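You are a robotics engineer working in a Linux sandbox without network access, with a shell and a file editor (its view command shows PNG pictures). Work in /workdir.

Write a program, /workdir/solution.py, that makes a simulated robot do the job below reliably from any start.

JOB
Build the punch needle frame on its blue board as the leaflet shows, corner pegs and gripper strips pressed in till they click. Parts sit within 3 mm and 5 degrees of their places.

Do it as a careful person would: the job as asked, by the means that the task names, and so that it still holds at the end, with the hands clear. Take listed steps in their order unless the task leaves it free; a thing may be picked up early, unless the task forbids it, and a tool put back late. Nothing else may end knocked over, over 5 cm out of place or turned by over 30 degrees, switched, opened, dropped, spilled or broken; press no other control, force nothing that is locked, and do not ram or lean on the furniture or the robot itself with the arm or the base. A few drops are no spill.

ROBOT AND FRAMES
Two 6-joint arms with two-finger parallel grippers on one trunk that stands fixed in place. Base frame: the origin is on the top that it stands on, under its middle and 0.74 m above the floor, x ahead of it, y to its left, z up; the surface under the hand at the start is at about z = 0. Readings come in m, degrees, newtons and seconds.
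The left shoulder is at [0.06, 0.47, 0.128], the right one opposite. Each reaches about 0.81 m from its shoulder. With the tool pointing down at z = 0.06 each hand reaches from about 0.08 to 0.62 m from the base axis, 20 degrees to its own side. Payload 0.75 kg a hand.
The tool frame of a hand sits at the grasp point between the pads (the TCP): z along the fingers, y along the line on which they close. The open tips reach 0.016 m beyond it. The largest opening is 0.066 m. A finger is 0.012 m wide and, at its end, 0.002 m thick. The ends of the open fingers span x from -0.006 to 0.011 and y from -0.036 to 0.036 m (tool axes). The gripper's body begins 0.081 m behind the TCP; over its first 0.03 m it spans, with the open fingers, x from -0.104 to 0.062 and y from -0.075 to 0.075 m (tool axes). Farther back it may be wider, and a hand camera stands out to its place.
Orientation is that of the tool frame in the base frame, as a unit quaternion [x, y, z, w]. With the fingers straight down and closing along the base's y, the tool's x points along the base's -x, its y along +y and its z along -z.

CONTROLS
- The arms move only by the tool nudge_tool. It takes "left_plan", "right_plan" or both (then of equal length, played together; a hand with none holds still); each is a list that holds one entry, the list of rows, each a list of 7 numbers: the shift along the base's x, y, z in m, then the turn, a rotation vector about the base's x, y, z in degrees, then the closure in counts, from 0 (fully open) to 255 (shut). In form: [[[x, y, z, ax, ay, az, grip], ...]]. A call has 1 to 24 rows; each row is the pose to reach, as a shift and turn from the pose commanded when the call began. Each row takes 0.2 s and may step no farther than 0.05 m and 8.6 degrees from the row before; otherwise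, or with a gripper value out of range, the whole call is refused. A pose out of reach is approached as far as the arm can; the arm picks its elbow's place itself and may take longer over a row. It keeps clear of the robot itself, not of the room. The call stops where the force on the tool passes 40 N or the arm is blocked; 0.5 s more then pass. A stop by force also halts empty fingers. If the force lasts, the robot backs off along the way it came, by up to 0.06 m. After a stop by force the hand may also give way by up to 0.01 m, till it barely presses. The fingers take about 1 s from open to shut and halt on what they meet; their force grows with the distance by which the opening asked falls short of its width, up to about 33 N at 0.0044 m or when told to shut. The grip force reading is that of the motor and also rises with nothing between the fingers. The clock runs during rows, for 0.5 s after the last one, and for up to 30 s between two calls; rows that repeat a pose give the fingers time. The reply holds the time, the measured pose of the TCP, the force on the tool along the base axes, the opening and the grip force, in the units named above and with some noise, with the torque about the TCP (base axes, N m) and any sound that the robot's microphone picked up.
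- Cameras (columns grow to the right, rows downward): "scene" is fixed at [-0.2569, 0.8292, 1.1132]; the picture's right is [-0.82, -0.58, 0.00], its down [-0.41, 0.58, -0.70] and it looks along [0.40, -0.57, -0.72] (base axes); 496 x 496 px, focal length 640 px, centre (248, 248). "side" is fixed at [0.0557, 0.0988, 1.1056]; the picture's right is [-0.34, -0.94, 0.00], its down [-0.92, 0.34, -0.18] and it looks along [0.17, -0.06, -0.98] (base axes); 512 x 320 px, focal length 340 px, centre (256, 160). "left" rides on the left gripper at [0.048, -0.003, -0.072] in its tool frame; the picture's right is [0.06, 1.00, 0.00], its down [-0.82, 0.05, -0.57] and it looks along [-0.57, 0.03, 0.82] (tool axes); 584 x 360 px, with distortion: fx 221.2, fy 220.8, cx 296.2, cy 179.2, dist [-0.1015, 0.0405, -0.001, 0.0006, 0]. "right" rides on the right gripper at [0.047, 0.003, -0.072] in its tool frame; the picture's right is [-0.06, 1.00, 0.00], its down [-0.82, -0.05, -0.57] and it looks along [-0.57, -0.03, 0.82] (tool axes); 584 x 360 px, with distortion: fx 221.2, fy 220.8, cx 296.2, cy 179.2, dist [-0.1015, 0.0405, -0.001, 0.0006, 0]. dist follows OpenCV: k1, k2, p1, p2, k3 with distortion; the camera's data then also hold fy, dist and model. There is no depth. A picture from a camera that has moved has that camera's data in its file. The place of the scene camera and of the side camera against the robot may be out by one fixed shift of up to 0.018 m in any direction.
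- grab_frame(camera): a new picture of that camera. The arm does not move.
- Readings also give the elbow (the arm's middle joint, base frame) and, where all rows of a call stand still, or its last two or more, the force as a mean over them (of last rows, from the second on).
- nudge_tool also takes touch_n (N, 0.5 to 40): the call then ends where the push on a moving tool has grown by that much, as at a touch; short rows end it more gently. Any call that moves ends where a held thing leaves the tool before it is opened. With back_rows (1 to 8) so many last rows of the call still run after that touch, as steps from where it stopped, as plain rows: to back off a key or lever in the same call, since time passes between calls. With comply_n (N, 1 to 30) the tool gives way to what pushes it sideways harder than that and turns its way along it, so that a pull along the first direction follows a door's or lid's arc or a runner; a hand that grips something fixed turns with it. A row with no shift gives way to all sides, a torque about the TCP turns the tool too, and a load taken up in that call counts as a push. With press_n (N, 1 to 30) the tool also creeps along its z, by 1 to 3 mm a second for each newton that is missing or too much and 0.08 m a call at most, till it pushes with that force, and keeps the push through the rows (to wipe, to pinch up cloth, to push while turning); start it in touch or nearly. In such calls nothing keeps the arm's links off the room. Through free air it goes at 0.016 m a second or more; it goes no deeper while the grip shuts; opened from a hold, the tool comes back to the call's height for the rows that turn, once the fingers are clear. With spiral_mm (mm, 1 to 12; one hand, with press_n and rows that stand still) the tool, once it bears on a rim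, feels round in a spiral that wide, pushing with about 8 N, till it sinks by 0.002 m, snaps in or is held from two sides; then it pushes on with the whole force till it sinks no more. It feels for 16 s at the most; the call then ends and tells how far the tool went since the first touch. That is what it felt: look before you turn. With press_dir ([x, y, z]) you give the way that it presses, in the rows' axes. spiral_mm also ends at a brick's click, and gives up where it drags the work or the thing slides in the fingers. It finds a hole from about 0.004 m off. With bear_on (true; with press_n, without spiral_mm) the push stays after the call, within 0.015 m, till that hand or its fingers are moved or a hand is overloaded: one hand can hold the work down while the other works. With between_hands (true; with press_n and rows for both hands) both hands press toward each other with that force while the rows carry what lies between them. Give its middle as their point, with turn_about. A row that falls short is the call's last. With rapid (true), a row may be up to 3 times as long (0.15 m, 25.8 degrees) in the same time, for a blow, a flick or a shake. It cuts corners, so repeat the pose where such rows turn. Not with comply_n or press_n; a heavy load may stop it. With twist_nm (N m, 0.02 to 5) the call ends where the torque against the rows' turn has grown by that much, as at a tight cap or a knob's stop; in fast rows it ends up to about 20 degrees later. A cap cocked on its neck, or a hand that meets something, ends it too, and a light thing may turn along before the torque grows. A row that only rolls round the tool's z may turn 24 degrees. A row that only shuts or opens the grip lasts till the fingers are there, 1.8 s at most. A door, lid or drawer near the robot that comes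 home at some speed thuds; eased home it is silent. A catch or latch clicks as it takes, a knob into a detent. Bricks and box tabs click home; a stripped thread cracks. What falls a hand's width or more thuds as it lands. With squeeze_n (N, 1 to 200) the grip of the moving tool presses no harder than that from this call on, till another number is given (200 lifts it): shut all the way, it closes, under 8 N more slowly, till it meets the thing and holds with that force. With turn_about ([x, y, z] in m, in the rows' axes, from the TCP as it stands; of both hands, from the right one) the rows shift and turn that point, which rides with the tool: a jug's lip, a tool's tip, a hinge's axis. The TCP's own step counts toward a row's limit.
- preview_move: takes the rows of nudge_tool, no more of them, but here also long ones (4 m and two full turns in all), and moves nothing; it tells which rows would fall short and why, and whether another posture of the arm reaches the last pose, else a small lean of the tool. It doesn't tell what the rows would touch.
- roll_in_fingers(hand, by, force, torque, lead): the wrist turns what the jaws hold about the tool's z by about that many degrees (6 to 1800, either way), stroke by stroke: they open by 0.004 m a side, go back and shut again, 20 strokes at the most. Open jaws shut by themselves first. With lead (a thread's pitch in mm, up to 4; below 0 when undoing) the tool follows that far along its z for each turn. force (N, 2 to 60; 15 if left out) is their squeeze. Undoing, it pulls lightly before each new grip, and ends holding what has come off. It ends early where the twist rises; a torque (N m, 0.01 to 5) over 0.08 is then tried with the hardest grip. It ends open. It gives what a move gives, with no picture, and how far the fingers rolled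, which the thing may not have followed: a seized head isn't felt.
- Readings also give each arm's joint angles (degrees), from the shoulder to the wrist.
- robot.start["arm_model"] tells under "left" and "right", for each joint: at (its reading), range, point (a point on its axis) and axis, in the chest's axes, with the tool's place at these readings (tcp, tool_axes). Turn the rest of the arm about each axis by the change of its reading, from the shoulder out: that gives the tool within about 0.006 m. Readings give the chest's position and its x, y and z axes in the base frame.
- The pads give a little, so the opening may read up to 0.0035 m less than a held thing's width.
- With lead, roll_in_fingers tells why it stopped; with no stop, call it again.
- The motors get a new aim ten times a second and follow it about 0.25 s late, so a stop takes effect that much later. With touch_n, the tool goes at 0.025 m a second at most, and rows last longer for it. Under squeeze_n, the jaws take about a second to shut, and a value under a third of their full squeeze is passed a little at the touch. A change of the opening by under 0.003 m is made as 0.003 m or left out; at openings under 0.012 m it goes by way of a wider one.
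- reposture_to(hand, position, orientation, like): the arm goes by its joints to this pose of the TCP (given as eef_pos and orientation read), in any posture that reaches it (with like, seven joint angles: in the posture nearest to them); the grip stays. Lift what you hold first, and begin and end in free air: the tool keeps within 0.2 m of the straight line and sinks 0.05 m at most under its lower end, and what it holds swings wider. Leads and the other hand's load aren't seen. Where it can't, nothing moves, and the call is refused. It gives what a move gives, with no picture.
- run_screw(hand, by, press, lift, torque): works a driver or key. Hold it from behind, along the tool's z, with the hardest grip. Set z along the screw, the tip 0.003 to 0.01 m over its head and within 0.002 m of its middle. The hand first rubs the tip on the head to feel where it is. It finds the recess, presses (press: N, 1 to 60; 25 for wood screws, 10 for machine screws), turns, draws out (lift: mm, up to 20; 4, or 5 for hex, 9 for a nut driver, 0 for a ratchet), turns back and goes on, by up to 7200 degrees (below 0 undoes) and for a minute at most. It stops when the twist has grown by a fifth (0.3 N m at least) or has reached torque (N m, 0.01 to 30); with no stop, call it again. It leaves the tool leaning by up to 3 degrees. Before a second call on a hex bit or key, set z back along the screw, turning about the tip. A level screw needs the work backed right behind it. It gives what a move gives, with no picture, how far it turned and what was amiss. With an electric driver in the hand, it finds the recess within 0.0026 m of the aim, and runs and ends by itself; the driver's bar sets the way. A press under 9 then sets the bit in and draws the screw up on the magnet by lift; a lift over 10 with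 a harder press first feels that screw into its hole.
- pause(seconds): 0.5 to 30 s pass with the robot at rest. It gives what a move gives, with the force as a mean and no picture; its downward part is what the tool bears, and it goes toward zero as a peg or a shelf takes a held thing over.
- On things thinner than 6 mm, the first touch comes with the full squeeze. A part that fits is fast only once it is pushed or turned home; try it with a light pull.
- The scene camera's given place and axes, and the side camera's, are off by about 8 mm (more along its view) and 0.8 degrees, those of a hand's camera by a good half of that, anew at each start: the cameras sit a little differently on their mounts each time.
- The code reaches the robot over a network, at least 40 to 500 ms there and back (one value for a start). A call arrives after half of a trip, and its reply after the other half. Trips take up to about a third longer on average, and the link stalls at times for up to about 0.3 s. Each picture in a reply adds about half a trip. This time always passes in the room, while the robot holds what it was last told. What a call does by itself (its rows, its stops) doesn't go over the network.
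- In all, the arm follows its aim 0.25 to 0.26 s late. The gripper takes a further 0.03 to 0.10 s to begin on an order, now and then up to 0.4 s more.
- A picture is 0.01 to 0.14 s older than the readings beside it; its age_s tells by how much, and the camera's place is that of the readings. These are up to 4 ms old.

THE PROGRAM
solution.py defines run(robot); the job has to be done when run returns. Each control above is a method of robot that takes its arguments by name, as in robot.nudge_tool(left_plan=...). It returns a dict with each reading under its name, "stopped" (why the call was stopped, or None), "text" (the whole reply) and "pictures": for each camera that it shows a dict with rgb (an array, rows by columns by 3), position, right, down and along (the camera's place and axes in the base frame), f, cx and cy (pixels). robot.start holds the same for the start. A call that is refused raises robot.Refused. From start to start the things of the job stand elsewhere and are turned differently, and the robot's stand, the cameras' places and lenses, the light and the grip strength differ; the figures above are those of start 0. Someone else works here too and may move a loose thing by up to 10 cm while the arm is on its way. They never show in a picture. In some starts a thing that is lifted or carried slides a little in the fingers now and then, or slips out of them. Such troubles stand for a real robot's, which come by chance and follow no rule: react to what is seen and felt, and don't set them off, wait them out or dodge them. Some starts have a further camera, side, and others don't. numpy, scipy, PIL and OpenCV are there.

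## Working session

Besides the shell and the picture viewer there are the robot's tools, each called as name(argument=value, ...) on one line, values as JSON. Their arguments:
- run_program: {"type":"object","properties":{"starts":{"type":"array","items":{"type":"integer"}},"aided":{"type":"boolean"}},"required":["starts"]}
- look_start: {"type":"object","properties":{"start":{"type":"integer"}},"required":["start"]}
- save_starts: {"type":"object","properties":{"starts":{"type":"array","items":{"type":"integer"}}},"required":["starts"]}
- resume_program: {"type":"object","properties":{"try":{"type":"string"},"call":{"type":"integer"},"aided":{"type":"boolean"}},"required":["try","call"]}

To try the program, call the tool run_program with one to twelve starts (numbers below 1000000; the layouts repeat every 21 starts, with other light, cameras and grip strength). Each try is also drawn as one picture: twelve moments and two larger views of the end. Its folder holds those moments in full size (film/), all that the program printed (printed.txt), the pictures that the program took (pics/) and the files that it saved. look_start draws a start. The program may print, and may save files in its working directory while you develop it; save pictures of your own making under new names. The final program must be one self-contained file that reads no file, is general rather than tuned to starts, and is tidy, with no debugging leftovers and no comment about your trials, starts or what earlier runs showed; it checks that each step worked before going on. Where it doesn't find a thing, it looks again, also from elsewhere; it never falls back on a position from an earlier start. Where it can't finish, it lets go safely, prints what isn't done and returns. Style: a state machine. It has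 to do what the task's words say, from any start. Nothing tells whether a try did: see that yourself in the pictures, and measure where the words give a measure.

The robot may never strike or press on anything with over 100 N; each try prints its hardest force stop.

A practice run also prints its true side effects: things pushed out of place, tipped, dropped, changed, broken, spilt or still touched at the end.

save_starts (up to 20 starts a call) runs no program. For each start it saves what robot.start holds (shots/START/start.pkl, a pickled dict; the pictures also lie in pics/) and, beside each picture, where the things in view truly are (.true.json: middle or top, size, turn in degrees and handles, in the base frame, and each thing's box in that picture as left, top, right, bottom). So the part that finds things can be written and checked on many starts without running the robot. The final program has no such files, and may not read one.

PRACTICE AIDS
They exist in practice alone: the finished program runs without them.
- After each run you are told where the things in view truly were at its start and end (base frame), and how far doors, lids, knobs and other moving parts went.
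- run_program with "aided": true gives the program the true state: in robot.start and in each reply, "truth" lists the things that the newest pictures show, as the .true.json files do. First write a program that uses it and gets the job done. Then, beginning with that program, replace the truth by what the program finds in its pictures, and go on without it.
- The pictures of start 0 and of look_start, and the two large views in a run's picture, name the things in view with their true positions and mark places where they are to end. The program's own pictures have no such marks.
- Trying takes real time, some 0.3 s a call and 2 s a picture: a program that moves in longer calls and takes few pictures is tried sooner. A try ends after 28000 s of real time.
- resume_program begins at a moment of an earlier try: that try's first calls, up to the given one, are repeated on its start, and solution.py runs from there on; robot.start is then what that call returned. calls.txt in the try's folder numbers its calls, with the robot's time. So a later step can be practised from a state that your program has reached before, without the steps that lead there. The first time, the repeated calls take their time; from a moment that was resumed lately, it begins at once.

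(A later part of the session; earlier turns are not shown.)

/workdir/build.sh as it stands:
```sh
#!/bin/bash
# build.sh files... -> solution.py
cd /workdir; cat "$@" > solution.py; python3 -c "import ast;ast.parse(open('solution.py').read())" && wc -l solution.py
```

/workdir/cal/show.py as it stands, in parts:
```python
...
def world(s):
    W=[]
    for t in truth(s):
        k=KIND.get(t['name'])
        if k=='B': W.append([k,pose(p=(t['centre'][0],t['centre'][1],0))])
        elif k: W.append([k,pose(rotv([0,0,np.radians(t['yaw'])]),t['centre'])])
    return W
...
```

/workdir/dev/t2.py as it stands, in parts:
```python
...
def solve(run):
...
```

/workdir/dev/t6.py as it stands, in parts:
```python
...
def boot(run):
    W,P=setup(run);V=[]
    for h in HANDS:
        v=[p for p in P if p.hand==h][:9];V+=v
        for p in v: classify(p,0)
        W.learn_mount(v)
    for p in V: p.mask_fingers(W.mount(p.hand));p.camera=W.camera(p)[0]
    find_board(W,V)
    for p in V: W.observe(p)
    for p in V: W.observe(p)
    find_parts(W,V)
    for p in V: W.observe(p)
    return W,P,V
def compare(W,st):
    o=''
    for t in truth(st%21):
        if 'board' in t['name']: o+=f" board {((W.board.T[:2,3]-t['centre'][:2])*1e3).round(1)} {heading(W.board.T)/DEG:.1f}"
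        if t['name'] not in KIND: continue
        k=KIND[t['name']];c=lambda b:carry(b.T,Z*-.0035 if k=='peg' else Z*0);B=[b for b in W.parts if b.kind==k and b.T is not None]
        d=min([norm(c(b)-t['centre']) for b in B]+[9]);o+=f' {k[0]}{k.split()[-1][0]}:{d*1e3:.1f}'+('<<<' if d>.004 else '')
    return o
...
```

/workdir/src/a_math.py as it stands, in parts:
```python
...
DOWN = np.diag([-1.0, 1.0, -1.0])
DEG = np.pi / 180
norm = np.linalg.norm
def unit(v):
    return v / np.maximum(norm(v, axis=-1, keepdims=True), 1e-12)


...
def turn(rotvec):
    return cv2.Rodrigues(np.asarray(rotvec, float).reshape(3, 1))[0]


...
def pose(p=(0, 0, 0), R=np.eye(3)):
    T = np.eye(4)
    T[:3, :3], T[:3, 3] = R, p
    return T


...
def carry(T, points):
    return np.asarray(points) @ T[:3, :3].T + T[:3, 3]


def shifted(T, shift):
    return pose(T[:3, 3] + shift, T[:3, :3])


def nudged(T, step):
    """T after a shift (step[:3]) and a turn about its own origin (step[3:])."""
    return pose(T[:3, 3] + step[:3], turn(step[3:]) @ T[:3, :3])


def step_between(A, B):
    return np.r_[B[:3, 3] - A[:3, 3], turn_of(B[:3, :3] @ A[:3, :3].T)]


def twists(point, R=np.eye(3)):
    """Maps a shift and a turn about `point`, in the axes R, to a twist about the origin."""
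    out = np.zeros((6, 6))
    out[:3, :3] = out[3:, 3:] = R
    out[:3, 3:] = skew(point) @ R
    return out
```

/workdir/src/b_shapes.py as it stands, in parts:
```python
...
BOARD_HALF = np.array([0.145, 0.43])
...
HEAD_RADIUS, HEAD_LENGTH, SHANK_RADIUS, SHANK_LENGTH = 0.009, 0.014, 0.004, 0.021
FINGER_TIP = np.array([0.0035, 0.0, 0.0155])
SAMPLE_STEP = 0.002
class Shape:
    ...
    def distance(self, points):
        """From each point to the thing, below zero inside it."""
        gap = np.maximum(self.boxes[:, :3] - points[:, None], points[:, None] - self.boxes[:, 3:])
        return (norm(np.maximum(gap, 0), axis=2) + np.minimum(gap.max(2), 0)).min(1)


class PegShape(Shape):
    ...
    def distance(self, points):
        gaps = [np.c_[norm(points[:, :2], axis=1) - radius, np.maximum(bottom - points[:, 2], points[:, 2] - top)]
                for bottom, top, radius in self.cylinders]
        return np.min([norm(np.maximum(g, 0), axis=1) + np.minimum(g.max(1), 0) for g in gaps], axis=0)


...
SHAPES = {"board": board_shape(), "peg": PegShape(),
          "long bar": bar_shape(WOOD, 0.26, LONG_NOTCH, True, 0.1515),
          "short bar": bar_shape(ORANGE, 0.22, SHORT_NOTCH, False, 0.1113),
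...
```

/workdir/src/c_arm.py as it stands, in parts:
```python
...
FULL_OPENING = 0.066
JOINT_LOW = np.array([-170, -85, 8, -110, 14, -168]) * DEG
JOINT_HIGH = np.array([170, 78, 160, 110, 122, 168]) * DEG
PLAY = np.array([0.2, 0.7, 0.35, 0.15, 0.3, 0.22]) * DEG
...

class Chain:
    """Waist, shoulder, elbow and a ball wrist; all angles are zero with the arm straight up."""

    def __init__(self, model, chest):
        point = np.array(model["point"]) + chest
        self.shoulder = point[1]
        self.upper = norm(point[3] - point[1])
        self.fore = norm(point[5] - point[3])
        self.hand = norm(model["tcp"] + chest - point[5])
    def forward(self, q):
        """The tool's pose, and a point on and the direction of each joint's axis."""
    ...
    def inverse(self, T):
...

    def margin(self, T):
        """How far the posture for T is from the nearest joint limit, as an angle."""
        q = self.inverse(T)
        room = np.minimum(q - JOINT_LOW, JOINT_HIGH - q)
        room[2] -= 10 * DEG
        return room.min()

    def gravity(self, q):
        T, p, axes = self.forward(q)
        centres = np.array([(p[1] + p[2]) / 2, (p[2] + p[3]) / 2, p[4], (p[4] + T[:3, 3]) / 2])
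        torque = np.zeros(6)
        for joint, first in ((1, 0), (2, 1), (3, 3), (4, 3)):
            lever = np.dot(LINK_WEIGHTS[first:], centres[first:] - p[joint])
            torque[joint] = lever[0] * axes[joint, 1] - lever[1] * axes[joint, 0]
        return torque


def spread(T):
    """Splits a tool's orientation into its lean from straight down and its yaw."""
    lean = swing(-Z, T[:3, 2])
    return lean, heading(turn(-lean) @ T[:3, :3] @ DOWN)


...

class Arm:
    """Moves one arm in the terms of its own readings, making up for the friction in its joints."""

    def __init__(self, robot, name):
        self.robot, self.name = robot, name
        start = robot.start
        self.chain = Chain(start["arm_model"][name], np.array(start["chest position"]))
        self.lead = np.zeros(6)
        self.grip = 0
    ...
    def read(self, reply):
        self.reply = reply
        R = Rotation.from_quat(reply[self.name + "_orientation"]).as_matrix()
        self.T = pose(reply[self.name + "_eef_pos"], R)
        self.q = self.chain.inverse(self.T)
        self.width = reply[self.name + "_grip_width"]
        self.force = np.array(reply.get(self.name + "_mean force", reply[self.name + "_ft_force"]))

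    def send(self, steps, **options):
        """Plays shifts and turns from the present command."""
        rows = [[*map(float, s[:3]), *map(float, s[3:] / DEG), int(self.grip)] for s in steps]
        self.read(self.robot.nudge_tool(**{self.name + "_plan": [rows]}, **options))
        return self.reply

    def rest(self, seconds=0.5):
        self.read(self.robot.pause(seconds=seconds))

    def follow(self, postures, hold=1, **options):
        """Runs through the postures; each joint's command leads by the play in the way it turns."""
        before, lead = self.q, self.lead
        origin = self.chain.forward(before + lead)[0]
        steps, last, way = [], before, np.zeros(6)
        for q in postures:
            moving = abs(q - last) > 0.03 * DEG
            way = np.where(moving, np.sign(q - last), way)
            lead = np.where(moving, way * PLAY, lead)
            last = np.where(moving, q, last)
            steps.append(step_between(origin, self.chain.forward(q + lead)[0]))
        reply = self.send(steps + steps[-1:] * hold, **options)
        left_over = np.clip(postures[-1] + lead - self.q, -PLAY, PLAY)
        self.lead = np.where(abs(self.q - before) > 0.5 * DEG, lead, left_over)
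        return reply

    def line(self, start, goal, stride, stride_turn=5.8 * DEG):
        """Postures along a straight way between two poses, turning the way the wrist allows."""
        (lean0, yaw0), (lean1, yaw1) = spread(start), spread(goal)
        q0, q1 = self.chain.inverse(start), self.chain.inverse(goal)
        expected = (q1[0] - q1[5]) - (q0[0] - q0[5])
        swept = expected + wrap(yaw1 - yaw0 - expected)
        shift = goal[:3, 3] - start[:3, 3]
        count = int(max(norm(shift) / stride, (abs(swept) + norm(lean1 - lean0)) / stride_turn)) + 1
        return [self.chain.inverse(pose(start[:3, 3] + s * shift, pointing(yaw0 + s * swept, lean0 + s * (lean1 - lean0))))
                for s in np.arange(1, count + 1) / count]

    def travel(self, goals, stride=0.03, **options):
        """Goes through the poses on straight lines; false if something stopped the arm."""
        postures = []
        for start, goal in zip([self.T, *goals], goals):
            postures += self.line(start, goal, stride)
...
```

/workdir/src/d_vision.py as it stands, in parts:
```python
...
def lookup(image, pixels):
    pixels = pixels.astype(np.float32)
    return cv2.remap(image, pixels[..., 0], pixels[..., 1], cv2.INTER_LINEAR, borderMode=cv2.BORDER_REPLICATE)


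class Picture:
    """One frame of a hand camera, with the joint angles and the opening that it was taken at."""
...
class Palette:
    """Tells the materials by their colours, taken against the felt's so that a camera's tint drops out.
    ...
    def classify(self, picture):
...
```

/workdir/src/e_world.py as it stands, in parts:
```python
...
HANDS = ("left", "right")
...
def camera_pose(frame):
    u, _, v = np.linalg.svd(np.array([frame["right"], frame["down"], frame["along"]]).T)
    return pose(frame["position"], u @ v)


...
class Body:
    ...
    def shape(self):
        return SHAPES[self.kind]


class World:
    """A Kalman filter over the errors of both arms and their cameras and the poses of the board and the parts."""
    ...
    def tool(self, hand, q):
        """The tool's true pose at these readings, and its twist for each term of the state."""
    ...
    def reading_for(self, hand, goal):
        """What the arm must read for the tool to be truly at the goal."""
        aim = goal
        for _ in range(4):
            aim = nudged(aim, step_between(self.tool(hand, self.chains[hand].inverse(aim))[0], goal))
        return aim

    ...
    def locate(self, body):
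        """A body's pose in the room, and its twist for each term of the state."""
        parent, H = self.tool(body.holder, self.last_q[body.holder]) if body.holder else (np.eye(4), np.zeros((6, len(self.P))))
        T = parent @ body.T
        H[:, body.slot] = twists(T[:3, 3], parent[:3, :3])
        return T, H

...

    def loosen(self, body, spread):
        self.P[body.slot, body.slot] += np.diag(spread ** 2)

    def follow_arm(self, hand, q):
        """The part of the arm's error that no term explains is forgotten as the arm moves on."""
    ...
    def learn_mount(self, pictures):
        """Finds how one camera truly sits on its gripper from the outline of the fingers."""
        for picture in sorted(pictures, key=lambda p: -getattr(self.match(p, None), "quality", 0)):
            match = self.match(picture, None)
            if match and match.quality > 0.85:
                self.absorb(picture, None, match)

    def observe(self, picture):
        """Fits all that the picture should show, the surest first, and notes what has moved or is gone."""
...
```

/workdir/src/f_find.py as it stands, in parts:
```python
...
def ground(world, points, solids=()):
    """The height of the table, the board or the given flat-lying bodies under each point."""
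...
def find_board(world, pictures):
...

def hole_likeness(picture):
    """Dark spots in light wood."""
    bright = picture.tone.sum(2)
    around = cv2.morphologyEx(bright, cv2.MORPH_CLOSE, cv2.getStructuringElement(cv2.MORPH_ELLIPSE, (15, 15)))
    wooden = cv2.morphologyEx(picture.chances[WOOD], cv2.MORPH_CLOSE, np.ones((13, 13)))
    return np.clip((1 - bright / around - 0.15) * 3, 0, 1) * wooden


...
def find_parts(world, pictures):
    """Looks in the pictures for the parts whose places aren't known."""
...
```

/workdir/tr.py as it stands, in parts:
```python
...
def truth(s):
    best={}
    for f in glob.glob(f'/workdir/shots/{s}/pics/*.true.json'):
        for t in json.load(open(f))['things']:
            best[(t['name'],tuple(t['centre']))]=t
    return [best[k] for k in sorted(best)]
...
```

```bash
cd /workdir; export OMP_NUM_THREADS=1; python3 - <<'E'
import re
p='src/c_arm.py';s=open(p).read()
i=s.index('    def send(self, steps')
s=s[:i]+'''    def send(self, steps, **options):
        """Plays shifts and turns from the present command; false if something stopped the arm."""
        rows = [[*map(float, s[:3]), *map(float, s[3:] / DEG), int(self.grip)] for s in steps]
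        self.read(self.robot.nudge_tool(**{self.name + "_plan": [rows]}, **options))
        return not self.reply["stopped"]

    def rest(self, seconds=0.5):
        self.read(self.robot.pause(seconds=seconds))

    def follow(self, postures, hold=1, **options):
        """Runs through the postures; each joint's command leads by the play in the way it turns."""
        before, lead = self.q, self.lead
        origin = self.chain.forward(before + lead)[0]
        steps, last, way = [], before, np.zeros(6)
        for q in postures:
            moving = abs(q - last) > 0.03 * DEG
            way = np.where(moving, np.sign(q - last), way)
            lead = np.where(moving, way * PLAY, lead)
            last = np.where(moving, q, last)
            steps.append(step_between(origin, self.chain.forward(q + lead)[0]))
        free = self.send(steps + steps[-1:] * hold, **options)
        left_over = np.clip(postures[-1] + lead - self.q, -PLAY, PLAY)
        self.lead = np.where(abs(self.q - before) > 0.5 * DEG, lead, left_over)
        return free

    def between(self, a, b, stride=0.03):
        """Postures from a to b with all joints turning evenly, a row's step apart at most."""
        poses = [self.chain.forward(q)[0] for q in np.linspace(a, b, 7)]
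        steps = np.array([step_between(A, B) for A, B in zip(poses, poses[1:])])
        count = int(6 * max(norm(steps[:, :3], axis=1).max() / stride, norm(steps[:, 3:], axis=1).max() / (5.5 * DEG))) + 1
        return list(np.linspace(a, b, count + 1)[1:])

    def line(self, start, goal, stride):
        """Postures along a short straight way between two poses."""
        step = step_between(start, goal)
        count = int(max(norm(step[:3]) / stride, norm(step[3:]) / (4 * DEG))) + 1
        return [self.chain.inverse(nudged(start, step * (i + 1) / count)) for i in range(count)]

    def play(self, postures, **options):
        """Runs through any number of postures; false if the arm was stopped or fell short."""
        for part in np.array_split(postures, len(postures) // 22 + 1):
            if not self.follow(part, **options) or abs(self.q - part[-1]).max() > 3 * DEG:
                return False
        return True

    def set_opening(self, width, **options):
        self.grip = round(255 * (1 - np.clip(width / FULL_OPENING, 0, 1)))
        self.send([np.zeros(6)] * 2, **options)
'''
i=s.index('def spread(T)');j=s.index('class Arm')
s=s[:i]+s[j:]
open(p,'w').write(s)

p='src/e_world.py';s=open(p).read()
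s=s.replace('''    def loosen(self, body, spread):''','''    def rehome(self, body, holder):
        """From now on the body moves with that hand, or stays in the room."""
        T, H = self.locate(body)
        parent, parent_terms = self.tool(holder, self.last_q[holder]) if holder else (np.eye(4), 0)
        J = np.eye(len(self.P))
        J[body.slot] = np.linalg.solve(twists(T[:3, 3], parent[:3, :3]), H - parent_terms)
        self.P = J @ self.P @ J.T
        body.T, body.holder = inverse(parent) @ T, holder

    def save(self):
        return self.P.copy(), {h: e.copy() for h, e in self.errors.items()}, [body.T for body in self.bodies]

    def restore(self, saved):
        self.P, self.errors = saved[0].copy(), {h: e.copy() for h, e in saved[1].items()}
        for body, T in zip(self.bodies, saved[2]):
            body.T, body.missed = T, 0

    def loosen(self, body, spread):''')
open(p,'w').write(s)

p='src/f_find.py';s=open(p).read()
s=s.replace('''def hole_likeness(picture):''','''def lock_on_board(world, pictures):
    """Starts from each of the clearest pictures of one camera in turn, and keeps the fit that most edges agree with."""

    def support(picture):
        match = world.match(picture, world.board)
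        return match.count * match.quality ** 3 if match else 0

    ranked = sorted(pictures, key=support, reverse=True)
    before, outcomes = world.save(), []
    for first in range(3):
        world.restore(before)
        for picture in ranked[first:] + ranked[:first]:
            world.observe(picture)
        outcomes.append((sum(map(support, pictures)), world.save()))
    world.restore(max(outcomes, key=lambda outcome: outcome[0])[1])


def hole_likeness(picture):''')
open(p,'w').write(s)
p='dev/t6.py';s=open(p).read()
s=s.replace('''    for p in V: W.observe(p)
    for p in V: W.observe(p)
    find_parts''','''    for h in HANDS: lock_on_board(W,[p for p in V if p.hand==h])
    for p in V: W.observe(p)
    find_parts''')
s=s.replace("    o=''\n","    o='';sh=np.r_[[W.board.T[:2,3]-t['centre'][:2] for t in truth(st%21) if 'board' in t['name']][0],0]\n").replace("norm(c(b)-t['centre'])","norm(c(b)-t['centre']-sh)")
open(p,'w').write(s)
E
cd dev; python3 t6.py
```

```text
43 12  pp:1.6 pp:1.8 pp:1.7 pp:0.9 board [5.5 0.6] 0.0 lb:0.2 lb:0.3 ls:3.4 ls:1.0 sb:1.2 sb:0.5 ss:2.7 ss:1.1 [2]
       pp:1.1 pp:1.6 pp:2.2 pp:0.7 board [5.4 0.7] 0.0 lb:0.2 lb:0.4 ls:4.6<<< ls:0.7 sb:0.4 sb:0.4 ss:4.6<<< ss:0.9 [5]
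48 11  pp:1.6 pp:2.3 pp:2.1 pp:3.9 board [3.4 1.7] 0.3 lb:1.4 lb:0.1 ls:2.0 ls:1.6 sb:1.2 sb:1.6 ss:1.7 ss:1.9 []
       pp:1.5 pp:2.3 pp:1.8 pp:1.5 board [3.4 1.7] 0.3 lb:1.4 lb:0.1 ls:1.9 ls:1.3 sb:1.1 sb:1.6 ss:1.8 ss:2.0 []
53 11  pp:3.2 pp:2.8 pp:3.1 pp:3.2 board [-0.3  3. ] 0.4 lb:2.1 lb:1.0 ls:3.8 ls:1.7 sb:1.7 sb:2.7 ss:1.7 ss:2.6 []
       pp:3.2 pp:2.8 pp:3.1 pp:3.0 board [-0.3  3.1] 0.4 lb:4.2<<< lb:0.8 ls:3.9 ls:1.8 sb:1.7 sb:2.0 ss:1.6 ss:2.5 []
42 12  pp:0.3 pp:0.5 pp:1.3 pp:1.0 board [ 6.8 -0.1] 0.0 lb:0.2 lb:0.4 ls:1.1 ls:0.9 sb:0.5 sb:4.2<<< ss:1.0 ss:1.1 []
       pp:0.2 pp:0.7 pp:0.6 pp:0.6 board [ 6.8 -0.1] 0.0 lb:0.1 lb:0.3 ls:2.1 ls:0.9 sb:0.4 sb:0.8 ss:1.1 ss:0.9 []
45 11  pp:3.7 pp:3.1 pp:2.6 pp:2.1 board [ 2.9 -3.8] -0.4 lb:2.7 lb:0.4 ls:1.9 ls:2.0 sb:2.2 sb:2.4 ss:2.2 ss:1.6 []
       pp:3.0 pp:3.0 pp:2.5 pp:1.7 board [ 3.  -3.8] -0.4 lb:1.4 lb:0.5 ls:2.0 ls:2.0 sb:2.0 sb:2.3 ss:2.2 ss:1.6 [6]
50 12  pp:2.2 pp:2.5 pp:1.9 pp:3.0 board [1.  1.7] 0.3 lb:3.4 lb:3.0 ls:3.0 ls:1.8 sb:4.0 sb:5.2<<< ss:2.9 ss:2.9 [1]
       pp:2.0 pp:2.1 pp:1.9 pp:3.3 board [0.9 1.8] 0.3 lb:3.0 lb:2.6 ls:2.7 ls:1.6 sb:3.4 sb:4.7<<< ss:2.4 ss:2.7 []
58 11  pp:0.6 pp:1.9 pp:2.4 pp:1.4 board [ 0.  -1.4] -0.2 lb:3.0 lb:0.5 ls:7.1<<< ls:1.4 sb:1.4 sb:1.7 ss:0.6 ss:4.5<<< []
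       pp:0.7 pp:1.6 pp:2.1 pp:1.7 board [-0.  -1.4] -0.2 lb:2.2 lb:0.6 ls:1.5 ls:1.3 sb:1.4 sb:1.8 ss:1.1 ss:1.9 [1]
59 13  pp:2.7 pp:3.0 pp:2.0 pp:1.6 board [-6.5 -1.3] -0.3 lb:0.7 lb:1.2 ls:2.5 ls:1.7 sb:0.7 sb:1.8 ss:2.1 ss:1.2 []
       pp:2.5 pp:2.6 pp:1.9 pp:1.3 board [-6.7 -1.3] -0.3 lb:1.1 lb:0.8 ls:2.4 ls:1.9 sb:0.8 sb:1.4 ss:1.9 ss:1.3 []
61 11  pp:1.0 pp:0.4 pp:1.3 pp:1.1 board [-3.8 -0.1] -0.1 lb:2.5 lb:0.4 ls:1.4 ls:1.1 sb:0.7 sb:0.7 ss:1.2 ss:0.9 []
       pp:1.0 pp:0.3 pp:1.4 pp:1.1 board [-3.8  0. ] -0.1 lb:0.3 lb:0.3 ls:1.3 ls:1.1 sb:0.5 sb:0.6 ss:3.7 ss:0.9 []
```

```bash
cd /workdir; export OMP_NUM_THREADS=1; cat > src/g_plan.py <<'E'

# ------------------------------------------------------------------ planning

CARRY_HEIGHT, HOVER = 0.062, 0.045
HALF_TURN = pose(R=turn(Z * np.pi))
FINGER_LEVELS = np.array([0, 3, 6, 10, 14, 19, 25, 32, 42, 55]) / 1000
PALM = np.array([*itertools.product((-0.104, -0.05, 0, 0.062), (-0.075, 0, 0.075), (-0.081, -0.111, -0.16)),
                 *itertools.product((0.035, 0.07), (-0.022, 0.022), (-0.066,))])


def finger_points(opening):
    back, along, out, side = np.meshgrid(FINGER_LEVELS, np.linspace(0, 1, 4), (0, 1), (1, -1))
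    x = -0.0014 - 0.367 * back + along * (0.0098 + 0.567 * back)
    return np.stack([x, side * (opening / 2 + out * (0.002 + 0.438 * back)), FINGER_TIP[2] - back], -1).reshape(-1, 3)


def hand_points(opening):
    return np.vstack([finger_points(opening), PALM])


def backed(T, distance):
    return shifted(T, -distance * T[:3, 2])


def other_hand(hand):
    return HANDS[1 - HANDS.index(hand)]


@dataclass
class Grasp:
    """The tool's pose in a part's frame, and the part's width between the pads."""
    tool: np.ndarray
    width: float
    cost: float = 0.0


def tips_at(point, R):
    return pose(point, R) @ pose(-FINGER_TIP)


def side_up(T):
    """The quarter turns about a bar's or a strip's length that bring its z to the face that lies up."""
    return pose(R=turn(X * np.pi / 2 * round(np.arctan2(-T[2, 1], T[2, 2]) / (np.pi / 2))))


def beam_grasps(part, up, deep=False):
    """Grasps across a bar or a strip from the face `up`."""
    length, width, height = abs(up[:3, :3].T @ part.shape.high)
    depth = 0.015 if "bar" in part.kind else 0.008 if deep else 0.005
    reach = min(length - 0.012, 0.06)
    return [Grasp(up @ tips_at((along, 0, height - depth), turn(Z * flip) @ turn(Y * pitch * DEG) @ DOWN), 2 * width,
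                  abs(along) * 25 + abs(pitch) / 20)
            for along in np.linspace(-reach, reach, 7) for flip in (0, np.pi) for pitch in (0, 15, -15, 30, -30)]


PEG_LYING = pose(R=turn(Y * np.pi / 2))


def shank_grasps():
    """Grasps of a lying peg by its shank, with its head free on the camera's side."""
    return [Grasp(inverse(PEG_LYING) @ pose(R=turn(X * roll * DEG)) @ tips_at((-0.010, 0, -0.0048), turn(Z * np.pi) @ DOWN),
                  2 * SHANK_RADIUS, abs(roll) / 25) for roll in (0, 10, -10, 20, -20)]


def lying_peg_grasps():
    """Any grasps of a lying peg: across its head, across its shank or from end to end."""
    places = ((HEAD_LENGTH / 2, 0, 2 * HEAD_RADIUS), (-0.012, 0, 2 * SHANK_RADIUS),
              ((HEAD_LENGTH - SHANK_LENGTH) / 2, np.pi / 2, HEAD_LENGTH + SHANK_LENGTH))
    return [Grasp(inverse(PEG_LYING) @ pose((along, 0, 0), turn(Z * (yaw + flip)) @ turn(Y * pitch * DEG)) @ tips_at(-0.0048 * Z, DOWN),
                  width, abs(pitch) / 25 + 0.3 * bool(yaw))
            for along, yaw, width in places for flip in (0, np.pi) for pitch in (0, 20, -20)]


def upright_peg_grasps(head_up=True, pitches=(0,)):
    """Grasps of a peg from the end that is up."""
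    end, width = (pose(0.0035 * Z), 2 * HEAD_RADIUS) if head_up else (pose(-0.009 * Z, DOWN), 2 * SHANK_RADIUS)
    return [Grasp(end @ tips_at((0, 0, 0), turn(Z * yaw * DEG) @ turn(Y * pitch * DEG) @ DOWN), width)
            for yaw in range(0, 360, 30) for pitch in pitches]


@dataclass
class Move:
    """A way to take a part, or to set it down."""
    cost: float = np.inf
    hand: str = None
    grasp: Grasp = None
    opening: float = None
    goal: np.ndarray = None

    def __bool__(self):
        return bool(np.isfinite(self.cost))


class Planner:
    """Chooses grasps and places that the arms reach and that leave the fingers room."""

    def __init__(self, world):
        self.world = world

    def posture(self, hand, T):
        return self.world.chains[hand].inverse(T) - self.world.errors[hand][OFFSET]

    def awkwardness(self, hand, *poses):
        margin = min(joint_margin(self.posture(hand, T)) for T in poses)
        return np.inf if margin < 0 else max(0, 1 - margin / 0.25) ** 2

    def fixture_gap(self, points):
        """From each point to the mast and the arms' feet, and to the zones of the leaflet and the cloths round the board."""
        height = points[..., 2]
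        u, v, _ = np.moveaxis(carry(inverse(self.world.board.T), points), -1, 0)
        gaps = [norm(points[..., :2], axis=-1) - 0.045,
                np.maximum(BOARD_HALF[0] + 0.035 + 0.35 * height - u, abs(points[..., 1]) - 0.37),
                np.maximum.reduce([BOARD_HALF[1] + 0.06 - abs(v), abs(u) - 0.14, height - np.where(v > 0, 0.11, 0.07)])]
        for chain in self.world.chains.values():
            away = norm(points[..., :2] - chain.shoulder[:2], axis=-1)
            gaps += [np.maximum(away - 0.105, height - 0.02), np.maximum(away - 0.075, height - 0.17)]
        return np.min(gaps, axis=0)

    def part_gap(self, points, ignore, reach=0.03):
        """From each point to the rack and to the parts that lie about, as far as `reach`."""
        gap = np.full(len(points), reach)
        for body in self.world.bodies:
            if body.T is not None and not body.holder and body is not ignore:
                local = carry(inverse(body.T), points)
                near = ((local > body.shape.low - reach) & (local < body.shape.high + reach)).all(1)
                if near.any():
                    gap[near] = np.minimum(gap[near], body.shape.distance(local[near]))
        return gap

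    def strain(self, hand, T, width, part):
        """What speaks against the hand standing at T round a part, and the opening that leaves most room."""
        cost = self.awkwardness(hand, T, backed(T, HOVER))
        if not np.isfinite(cost):
            return cost, None
        room, opening = -1, None
        for spare in (0.009, 0.006, 0.004, 0.003, 0.002):
            if spare > room:
                points = carry(T, hand_points(width + 2 * spare))
                floor = (points[:, 2] - ground(self.world, points)).min()
                gap = min(spare, self.part_gap(points, part, 0.01).min(), 3 * floor)
                if gap > room:
                    room, opening = gap, width + 2 * spare
        crowding = max(0, 0.015 - self.fixture_gap(points).min()) / 0.015
        return (cost + (0.003 / room) ** 2 + crowding ** 2 if room > 0.0008 and crowding < 4 else np.inf), opening

    def best_place(self, hand, part, grasp, goals, bound=np.inf):
        """The best of the goals, each a cost and a pose of the part, for a part held in that grasp."""
        best = Move()
        for cost, goal in sorted(goals, key=lambda g: g[0]):
            if cost < min(best.cost, bound):
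                strain, opening = self.strain(hand, goal @ grasp.tool, grasp.width, part)
                if cost + strain < best.cost:
                    best = Move(cost + strain, hand, grasp, opening, goal)
        return best

    def best_pick(self, hands, part, grasps, goals=None):
        """The best hand and grasp for taking a part, with a view to the goals."""
        best = Move()
        for grasp, hand in itertools.product(sorted(grasps, key=lambda g: g.cost), hands):
            if grasp.cost < best.cost:
                cost, opening = self.strain(hand, part.T @ grasp.tool, grasp.width, part)
                cost += grasp.cost
                if goals is not None and cost < best.cost:
                    cost += self.best_place(hand, part, grasp, goals, best.cost - cost).cost
                if cost < best.cost:
                    best = Move(cost, hand, grasp, opening)
        return best

    def spots(self, part, hands, site, count=8):
        """Free level places, away from the frame's site and in reach of the hands, as (cost, x, y, yaw)."""
        cell, low = 0.005, np.array([0.0, -0.6])
        grid = np.dstack([*(low[:, None, None] + cell * np.indices((110, 250))), np.full((110, 250), 0.012)])
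        edge = (abs(carry(inverse(self.world.board.T), grid)[..., :2]) - BOARD_HALF).max(-1)
        to_site = (abs(carry(inverse(site), grid)[..., :2]) - SITE_HALF).max(-1)
        free = np.minimum.reduce([self.part_gap(grid.reshape(-1, 3), part, 0.05).reshape(edge.shape),
                                  self.fixture_gap(grid), to_site, abs(edge) + 0.014])
        centres = grid[::3, ::3, :2].reshape(-1, 2)
        costs = np.where(edge[::3, ::3].ravel() < 0, 0.0, 4.0 if part.kind == "long bar" else 0.6)
        costs += norm(centres - self.world.locate(part)[0][:2, 3], axis=1) + np.maximum(centres[:, 0] - 0.38, 0) * 20
        for hand in hands:
            radius = norm(centres - self.world.chains[hand].shoulder[:2], axis=1)
            costs += np.where((radius > 0.2) & (radius < 0.56), (np.maximum(radius - 0.45, 0) / 0.12) ** 2, np.inf)
        length, width = (SHANK_LENGTH, HEAD_RADIUS) if part.kind == "peg" else part.shape.high[:2]
        found = []
        for yaw in np.arange(0, 180, 15) * DEG:
            points = centres[:, None] + np.outer(np.linspace(-length, length, 15), turn(Z * yaw)[:2, 0])
            gaps = lookup(free.astype(np.float32), ((points - low) / cell)[..., ::-1]) - width
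            room = np.minimum(gaps.min(1) * 1.6, gaps[:, 5:10].min(1))
            level = np.ptp(lookup(np.sign(edge).astype(np.float32), ((points - low) / cell)[..., ::-1]), axis=1) == 0
            total = np.where(level & (room > 0.014), costs + (0.02 / np.clip(room, 0.014, 0.035)) ** 2, np.inf)
            found.append((total.min(), *centres[total.argmin()], yaw))
        return [spot for spot in sorted(found)[:count] if np.isfinite(spot[0])]
E
python3 - <<'E'
p='/workdir/src/c_arm.py';s=open(p).read()
i=s.index('    def margin(self, T)');j=s.index('    def gravity')
s=s[:i]+s[j:]
s=s.replace('''class Chain:''','''def joint_margin(q):
    """How far a posture is from the nearest joint limit."""
    return np.minimum(q - JOINT_LOW, JOINT_HIGH - q).min()


class Chain:''').replace("[-170, -85, 8,","[-170, -85, 18,").replace("[170, 78, 160,","[170, 78, 155,")
open(p,'w').write(s)
p='/workdir/src/b_shapes.py';s=open(p).read()
s=s.replace("FINGER_TIP =","SITE_HALF = np.array([0.13, 0.11])\nFINGER_TIP =")
open(p,'w').write(s)
E
sed -n 1,60p dev/t2.py | head -30; grep -n "def " exp/*.py | head -30
```

```text
from t1 import *
RUNS='007_start43 007_start48 007_start53 008_start42 008_start45 008_start50 008_start58 008_start59 008_start61'.split()
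def lying(x,y,z,yaw): return flat(x,y,z+.0072,yaw)@pose(R=turn(Y*(90-14)*DEG))
def solve(run):
    W,P=setup(run);st=int(rundir(run).split('start')[-1])
    for t in truth(st%21):
        if 'board' in t['name']: W.put(W.board,flat(*t['centre'][:2],0,0),six((.001,.001,0),(0,0,.003)))
        elif t['name'] in KIND:
            b=next(b for b in W.parts if b.kind==KIND[t['name']] and b.T is None)
            W.put(b,flat(*t['centre'],t['yaw']*DEG)@pose((0,0,-.001 if 'strip' in b.kind else 0)),six(.001,(.05,.05,.01) if t.get('tilt',0)>1 else .01))
    def sweep():
      for pic in P:
        if pic.chances is None: pic.chances=classify(pic,None)
        W.follow_arm(pic.hand,pic.q);pic.ok={}
        for b in [None]+[b for b in W.bodies if b.T is not None]:
            if b is W.board: pic.mask_fingers(W.mount(pic.hand))
            m=W.match(pic,b)
            if m is None: continue
            pic.ok[b]=m.edges>(.85 if b is None else .72)
            if pic.ok[b]: W.absorb(pic,b,m)
        pic.C=W.camera(pic)[0]
    sweep();sweep()
    for t in truth(st%21):
        if 'peg' in t['name']:
            b=next(b for b in W.parts if b.kind=='peg' and b.T is None);c=np.array(t['centre'])
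            V=sorted([p for p in P if p.hand=='right' and p.room_at(carry(inverse(p.C),c))>25],key=lambda p:norm(p.C[:3,3]-c))[:2];best=(0,None)
            for T in ([pose(c+Z*.0035)] if c[2]>.025 else [lying(*c[:2],c[2]-.009,y)@pose((0,0,.0035)) for y in np.arange(12)*30*DEG]):
                q=[]
                for p in V:
                    m=Outline(p,p.C,b.shape,T,W.screens(b)).fit(np.diag(six(.002,(.1,.1,.2))**2),W.rng);q.append(m)
exp/base.py:4:def ori(yaw=0,pitch=0,roll=0): return Rot.from_euler('z',yaw,degrees=True)*Rot.from_euler('y',-pitch,degrees=True)*Rot.from_euler('x',roll,degrees=True)*DOWN
exp/base.py:6:    def __init__(s,robot):
exp/base.py:8:    def pose(s,h): return np.array(s.last[h+'_eef_pos']),Rot.from_quat(s.last[h+'_orientation'])
exp/base.py:9:    def call(s,name,**kw):
exp/base.py:15:    def rows(s,h,rows,**kw):
exp/base.py:20:    def rel(s,h,d,rv=(0,0,0),g=None,hold=1,step=0.035,**kw):
exp/base.py:27:    def go(s,h,p,R,**kw):
exp/base.py:30:    def shot(s,c): return s.call('grab_frame',camera=c)
exp/base.py:31:    def save(s):
exp/e2.py:1:def run(robot):
exp/e3.py:2:def rotv(v): return cv2.Rodrigues(np.asarray(v,float).reshape(3,1))[0]
exp/e3.py:3:def run(robot):
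exp/e3.py:9:    def T(h): p,R=D.pose(h);return pose(R.as_matrix(),p)
exp/e3.py:10:    def Q(h): return K[h].ik(T(h),np.radians(np.array(D.last[h+'_joint angles'])[[0,1,3,4,5,6]]))
exp/e3.py:30:        def tool(z,x,p):
```

```bash
cd /workdir; export OMP_NUM_THREADS=1; cat > src/h_hand.py <<'E'

# ------------------------------------------------------------------ hands

JOINT_SETS = np.array(list(itertools.product((0, 1), repeat=6)))[1:]
JOINT_JUMP = 0.1 * DEG


class Setback(Exception):
    """A step went otherwise than planned."""


def viewpoint(target, yaw, distance, slant=0.0):
    """The tool's pose at which the free part of its camera's picture shows the target."""
    sight = turn(-Y * 16 * DEG) @ Z
    R = turn(Z * yaw) @ turn(Y * (16 * DEG - slant)) @ DOWN
    return pose(np.array(target) - R @ (sight * distance + (0.047, 0, -0.071)), R)


class Hand:
    """An arm with its gripper and its camera, moved in the terms of the room."""

    def __init__(self, arm, world, planner, palette):
        self.arm, self.name, self.world, self.planner, self.palette = arm, arm.name, world, planner, palette
        self.side = 1 if self.name == "left" else -1
        self.other = None

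    @property
    def T(self):
        return self.world.tool(self.name, self.arm.q)[0]

    @property
    def load(self):
        return next((part for part in self.world.parts if part.holder == self.name), None)

    def points(self):
        """Points on the hand and on what it holds, in the tool frame."""
        points, part = hand_points(self.arm.width), self.load
        if part:
            corners = part.shape.corners
            points = np.vstack([points, carry(part.T, np.linspace(corners[:4], corners[4:], 9).reshape(-1, 3))])
        return points

    def take_readings(self):
        self.other.arm.read(self.arm.reply)
        for hand in (self, self.other):
            self.world.follow_arm(hand.name, hand.arm.q)

    def snap(self):
        self.arm.rest()
        self.take_readings()
        frame = self.arm.robot.grab_frame(camera=self.name)["pictures"][self.name]
        q = self.arm.chain.inverse(camera_pose(frame) @ inverse(self.world.stated_mount[self.name]))
        picture = Picture(frame, self.name, q, self.arm.width)
        self.palette.classify(picture)
        return picture

    def look(self):
        picture = self.snap()
        self.world.observe(picture)
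        return picture

    def open_to(self, width):
        if abs(width - self.arm.width) > 0.0015 or self.arm.grip == 255:
            self.arm.set_opening(width)

    def close(self):
        self.arm.set_opening(0)
        self.arm.rest()
        self.take_readings()

    def run(self, postures, **options):
        free = self.arm.play(postures, **options)
        self.take_readings()
        if not free:
            raise Setback(f"the {self.name} arm was stopped: {self.arm.reply['stopped']}")

    def slide(self, goal, stride=0.012):
        """Goes straight to a pose nearby."""
        self.run(self.arm.line(self.arm.T, self.world.reading_for(self.name, goal), stride))

    def raised(self, T):
        """The pose above T in which all clears the parts, drawn in as far as the arm's reach calls for."""
        T = shifted(T, Z * max(0, CARRY_HEIGHT - carry(T, self.points())[:, 2].min()))
        inward = unit((self.arm.chain.shoulder - T[:3, 3]) * (1, 1, 0))
        for _ in range(10):
            if self.planner.posture(self.name, T)[2] > JOINT_LOW[2]:
                break
            T = shifted(T, 0.004 * inward)
        return T

    def risk(self, postures):
        """How near a way comes to the fixtures, the parts, the other hand and the joints' limits."""
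        offset = self.world.errors[self.name][OFFSET]
        points = np.array([carry(self.arm.chain.forward(q + offset)[0], self.points()[::3]) for q in postures])
        other = carry(self.other.T, self.other.points()[::7])
        gaps = (self.planner.fixture_gap(points).min(1) - 0.025, points[..., 2].min(1) - CARRY_HEIGHT + 0.004,
                norm(points[:, ::3, None] - other, axis=3).min((1, 2)) - 0.08, np.array([joint_margin(q) for q in postures]))
        return sum(max(0, min(0, gap[0], gap[-1]) - gap.min()) for gap in gaps) + 1e-4 * len(postures)

    def travel(self, goal):
        """Goes up, over and down, by way of the board's middle where the direct way is tight."""
        arm, reading = self.arm, lambda T: self.world.reading_for(self.name, T)
        start, end = self.raised(self.T), self.raised(goal)
        middle = (start[:3, 3] + end[:3, 3]) / 2
        hubs = [middle + 0.02 * Z] + [np.array([0.3, y, middle[2] + 0.01]) for y in (middle[1], 0.25 * self.side)]
        routes = []
        for vias in [[]] + [[pose(hub, T[:3, :3]) for T in (start, end)] for hub in hubs]:
            stops = [arm.chain.inverse(reading(T)) for T in (start, *vias, end)]
            routes.append([stops[0]] + [q for a, b in zip(stops, stops[1:]) for q in arm.between(a, b)])
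            if self.risk(routes[-1]) < 0.008:
                break
        route = min(routes, key=self.risk)
        self.run(arm.line(arm.T, reading(start), 0.02) + route[1:] + arm.line(reading(end), reading(goal), 0.02))

    def settle(self, goal, marks, tolerance, tries=8, upright=0.4):
        """Turns as few joints as will do till the marks, points in the tool frame, are where the goal has them."""
        arm, aim = self.arm, self.world.reading_for(self.name, goal)
        scale = np.array([1, 1, upright])
        for attempt in range(tries + 1):
            T, points, axes = arm.chain.forward(arm.q)
            at = carry(T, marks)
            miss = (carry(aim, marks) - at) * scale
            worst = norm(miss, axis=1).max()
            if worst < tolerance or attempt == tries:
                return worst
            wanted = np.r_[miss.ravel() / np.sqrt(len(at)), 0.015 * step_between(T, aim)[3:]]
            levers = np.cross(axes[:, None], at - points[:, None]) * scale / np.sqrt(len(at))
            J = np.c_[levers.reshape(6, -1), 0.015 * axes].T
            options = []
            for moved in JOINT_SETS:
                K = J * moved
                change = np.linalg.solve(K.T @ K + 1e-5 * np.eye(6), K.T @ wanted)
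                options.append((norm(wanted - K @ change) ** 2 + norm(K * JOINT_JUMP) ** 2, change))
            self.run([arm.q + min(options, key=lambda option: option[0])[1]])

    def park(self):
        if self.side * self.T[1, 3] < 0.36 or self.T[2, 3] < 0.12:
            self.travel(pose((0.28, 0.42 * self.side, 0.16), turn(-Z * self.side * 30 * DEG) @ DOWN))
E
cat > dev/log.py <<'E'

# ---- dev only
import pickle, time, os, sys, io
np.set_printoptions(suppress=True,precision=2,linewidth=200)
class LogRobot:
    def __init__(s, robot):
        s.r=robot; s.start=robot.start; s.Refused=robot.Refused; s.n=0; s.f=open('log.pkl','wb'); s.put('start',{},robot.start)
    def put(s,name,kw,r):
        r=dict(r)
        if r.get('pictures'): r['pictures']={k:{a:b for a,b in p.items() if a!='rgb'} for k,p in r['pictures'].items()}
        pickle.dump((s.n,name,kw,r),s.f); s.f.flush()
    def __getattr__(s,name):
        def f(**kw):
            s.n+=1
            r=getattr(s.r,name)(**kw); s.put(name,kw,r)
            for p in (r.get('pictures') or {}).values(): p['n']=s.n
            if r.get('stopped') or any('sound' in k or 'hear' in k for k in r): note('  !',name,{k:v for k,v in r.items() if k=='stopped' and v or 'sound' in k or 'hear' in k})
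            return r
        return f
ROBOT_LOG=[None]
def note(*a):
    with open('notes.txt','a') as f: print(ROBOT_LOG[0].n if ROBOT_LOG[0] else '',*a,file=f)
def _by_name(n): return globals()[n]
class Dumper(pickle.Pickler):
    def persistent_id(s,o):
        if isinstance(o,type) and globals().get(o.__name__) is o and o.__module__==Dumper.__module__: return o.__name__
        if isinstance(o,LogRobot): return 'ROBOT'
        if isinstance(o,Palette): return 'PALETTE'
        if isinstance(o,Picture): return 'NONE'
class Loader(pickle.Unpickler):
    def persistent_load(s,n): return ROBOT_LOG[0] if n=='ROBOT' else s.palette if n=='PALETTE' else None if n=='NONE' else globals()[n]
def snapshot(job,tag=''):
    os.makedirs('snap',exist_ok=True)
    with open(f'snap/{ROBOT_LOG[0].n}.pkl','wb') as f: Dumper(f).dump((job,job.palette.felts))
def load_snapshot(path):
    L=Loader(open(path,'rb'));L.palette=Palette();job,L.palette.felts=L.load();return job
_observe=World.observe
def _logged(s,pic):
    _observe(s,pic)
    if ROBOT_LOG[0] and not hasattr(pic,'logged'):
        pic.logged=1
        note('  look',pic.hand[0],' '.join(f"{s.bodies.index(b)}{'h' if b.holder else ''}:{m.quality:.2f}" for b,m in pic.matches.items()))
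        with open('looks.pkl','ab') as f: pickle.dump((ROBOT_LOG[0].n,pic.hand,[(s.bodies.index(b),m.pixels.astype('f4'),m.agrees,m.quality) for b,m in pic.matches.items()],[None if b.T is None else s.locate(b)[0] for b in s.bodies],pic.camera),f)
World.observe=_logged
def begin(robot):
    robot=ROBOT_LOG[0]=LogRobot(robot)
    if robot.start['t']>0:
        path=open('/workdir/resume.txt').read().strip();job=load_snapshot(path);robot.n=int(os.path.basename(path)[:-4])
        note('resumed',path,[norm(h.arm.T[:3,3]-robot.start[h.name+'_eef_pos']).round(4) for h in job.hands.values()] if 'left_eef_pos' in robot.start else '')
        return job
    return Job(robot)
E
cat > src/i_job.py <<'E'

# ------------------------------------------------------------------ the job

SURVEY_VIEWS = ((0.28, 0.02, -90, 15), (0.28, 0.16, -90, 0), (0.3, 0.3, -90, 0), (0.3, 0.44, -90, 0),
                (0.42, 0.36, 0, 0), (0.38, 0.1, 0, 10), (0.2, 0.14, 0, 0), (0.09, 0.17, 0, -10))


class Job:
    def __init__(self, robot):
        arms = {name: Arm(robot, name) for name in HANDS}
        self.world, self.palette = World(arms, robot.start), Palette()
        self.planner = Planner(self.world)
        self.hands = {name: Hand(arms[name], self.world, self.planner, self.palette) for name in HANDS}
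        for name, hand in self.hands.items():
            hand.other = self.hands[other_hand(name)]

    def sweep(self):
        pictures = []
        for hand in self.hands.values():
            hand.other.park()
            for x, y, yaw, slant in SURVEY_VIEWS:
                hand.travel(viewpoint((x, y * hand.side, 0), yaw * hand.side * DEG, 0.32, slant * DEG))
                pictures.append(hand.snap())
        return pictures

    def survey(self):
        world, pictures = self.world, self.sweep()
        by_hand = [[p for p in pictures if p.hand == name] for name in HANDS]
        for own in by_hand:
            world.learn_mount(own)
        for picture in pictures:
            world.observe(picture)
        if not find_board(world, pictures):
            raise Setback("no board")
        for own in by_hand:
            lock_on_board(world, own)
        for picture in pictures:
            world.observe(picture)
        find_parts(world, pictures)
        for picture in pictures:
            world.observe(picture)
E
python3 - <<'E'
p='/workdir/src/g_plan.py';s=open(p).read()
s=s.replace('''        u, v, _ = np.moveaxis(carry(inverse(self.world.board.T), points), -1, 0)
        gaps = [norm(points[..., :2], axis=-1) - 0.045,
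                np.maximum(BOARD_HALF[0] + 0.035 + 0.35 * height - u, abs(points[..., 1]) - 0.37),
                np.maximum.reduce([BOARD_HALF[1] + 0.06 - abs(v), abs(u) - 0.14, height - np.where(v > 0, 0.11, 0.07)])]
''','''        gaps = [norm(points[..., :2], axis=-1) - 0.045]
        if self.world.board.T is not None:
            u, v, _ = np.moveaxis(carry(inverse(self.world.board.T), points), -1, 0)
            gaps += [np.maximum(BOARD_HALF[0] + 0.035 + 0.35 * height - u, abs(points[..., 1]) - 0.37),
                     np.maximum.reduce([BOARD_HALF[1] + 0.06 - abs(v), abs(u) - 0.14, height - np.where(v > 0, 0.11, 0.07)])]
''')
open(p,'w').write(s)
E
cat > dev/e1.py <<'E'
def run(robot):
    job=begin(robot);job.survey();job.hands['right'].park();snapshot(job)
    print(ROBOT_LOG[0].n,[b.kind for b in job.world.bodies if b.T is None])
E
./build.sh src/*.py dev/log.py dev/e1.py
```

```text
1511 solution.py
```

run_program(starts=[0,30], aided=true)

```text
start 0: the program ran to its end; ended at 88 s after 51 calls; force stops 0; side effects: none; picture: runs/009_start0/film.png
truly, at the start (base frame, m): long frame bar middle [0.199, 0.273, 0.02], turned 66.0 degrees; short frame bar middle [0.307, 0.335, 0.02], turned -90.0 degrees; short frame bar middle [0.424, 0.396, 0.02], turned -98.0 degrees; long gripper strip middle [0.226, -0.211, 0.015], turned 81.0 degrees; long gripper strip middle [0.275, -0.19, 0.015], turned -90.0 degrees; short gripper strip middle [0.333, -0.19, 0.015], turned -90.0 degrees; short gripper strip middle [0.442, -0.288, 0.015], turned 76.0 degrees; corner peg middle [0.156, -0.187, 0.009], turned 137.0 degrees; corner peg middle [0.275, -0.33, 0.028], turned -90.0 degrees; corner peg middle [0.302, -0.293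, 0.017], turned 84.0 degrees; corner peg middle [0.347, -0.294, 0.017], turned 165.0 degrees; long frame bar middle [0.422, 0.059, 0.02], turned -78.0 degrees; frame kit board middle [0.317, 0.055, 0.016], turned -90.0 degrees; cream napkin middle [0.327, -0.492, 0.022], its own corners [[0.408, -0.422, 0.001], [0.369, -0.543, 0.001], [0.342, -0.607, 0.001], [0.297, -0.437, 0.045]], 24% lying open; frame leaflet middle [0.592, 0.037, 0.133], turned -92.0 degrees
truly, at the end (base frame, m): long frame bar middle [0.199, 0.273, 0.02], turned 66.0 degrees; short frame bar middle [0.307, 0.335, 0.02], turned -90.0 degrees; short frame bar middle [0.424, 0.396, 0.02], turned -98.0 degrees; long gripper strip middle [0.226, -0.211, 0.015], turned 81.0 degrees; long gripper strip middle [0.275, -0.19, 0.015], turned -90.0 degrees; short gripper strip middle [0.333, -0.19, 0.015], turned -90.0 degrees; short gripper strip middle [0.442, -0.288, 0.015], turned 76.0 degrees; corner peg middle [0.156, -0.187, 0.009], turned 137.0 degrees; corner peg middle [0.275, -0.33, 0.028], turned -90.0 degrees; corner peg middle [0.302, -0.293, 0.017], turned 84.0 degrees; corner peg middle [0.347, -0.294, 0.017], turned 165.0 degrees; long frame bar middle [0.422, 0.059, 0.02], turned -78.0 degrees; cream napkin middle [0.327, -0.492, 0.022], its own corners [[0.408, -0.422, 0.001], [0.369, -0.543, 0.001], [0.342, -0.607, 0.001], [0.297, -0.437, 0.045]], 24% lying open; yellow t-shirt middle [0.286, 0.63, 0.032], its own corners (two of the hem, then the upper outer ends) [[0.29, 0.551, 0.001], [0.282, 0.623, 0.001], [0.384, 0.679, 0.001], [0.209, 0.575, 0.001]], the middle of its top edge [0.308, 0.714, 0.005], 20% lying open; frame kit board middle [0.317, 0.055, 0.016], turned -90.0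 degrees
51 []

start 30: the program ran to its end; ended at 94 s after 51 calls; force stops 0; side effects: none; picture: runs/009_start30/film.png
truly, at the start (base frame, m): long frame bar middle [0.195, 0.379, 0.02], turned -100.0 degrees; short frame bar middle [0.307, 0.385, 0.02], turned -90.0 degrees; short frame bar middle [0.382, 0.385, 0.02], turned -90.0 degrees; long gripper strip middle [0.177, -0.134, 0.015], turned -141.0 degrees; long gripper strip middle [0.275, -0.14, 0.015], turned -90.0 degrees; short gripper strip middle [0.096, 0.024, 0.007], turned 117.0 degrees; short gripper strip middle [0.416, -0.123, 0.015], turned -51.0 degrees; corner peg middle [0.215, -0.225, 0.017], turned 97.0 degrees; corner peg middle [0.146, -0.29, 0.009], turned -49.0 degrees; corner peg middle [0.317, -0.225, 0.017], turned -120.0 degrees; corner peg middle [0.435, -0.257, 0.017], turned -135.0 degrees; long frame bar middle [0.401, 0.094, 0.02], turned 100.0 degrees; frame kit board middle [0.317, 0.105, 0.016], turned -90.0 degrees; frame leaflet middle [0.611, 0.11, 0.133], turned -97.0 degrees; cream napkin middle [0.327, -0.442, 0.022], its own corners [[0.408, -0.372, 0.001], [0.369, -0.493, 0.001], [0.342, -0.557, 0.001], [0.297, -0.387, 0.045]], 24% lying open
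truly, at the end (base frame, m): long frame bar middle [0.195, 0.379, 0.02], turned -100.0 degrees; short frame bar middle [0.307, 0.385, 0.02], turned -90.0 degrees; short frame bar middle [0.382, 0.385, 0.02], turned -90.0 degrees; long gripper strip middle [0.177, -0.134, 0.015], turned -141.0 degrees; long gripper strip middle [0.275, -0.14, 0.015], turned -90.0 degrees; short gripper strip middle [0.096, 0.024, 0.007], turned 117.0 degrees; short gripper strip middle [0.416, -0.123, 0.015], turned -51.0 degrees; corner peg middle [0.215, -0.225, 0.017], turned 97.0 degrees; corner peg middle [0.146, -0.29, 0.009], turned -49.0 degrees; corner peg middle [0.317, -0.225, 0.017], turned -120.0 degrees; corner peg middle [0.435, -0.257, 0.017], turned -135.0 degrees; long frame bar middle [0.401, 0.094, 0.02], turned 100.0 degrees; cream napkin middle [0.327, -0.442, 0.022], its own corners [[0.408, -0.372, 0.001], [0.369, -0.493, 0.001], [0.342, -0.557, 0.001], [0.297, -0.387, 0.045]], 24% lying open; yellow t-shirt middle [0.286, 0.68, 0.032], its own corners (two of the hem, then the upper outer ends) [[0.29, 0.601, 0.001], [0.282, 0.673, 0.001], [0.384, 0.729, 0.001], [0.209, 0.625, 0.001]], the middle of its top edge [0.308, 0.764, 0.005], 20% lying open; frame kit board middle [0.317, 0.105, 0.016], turned -90.0 degrees
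51 []
```

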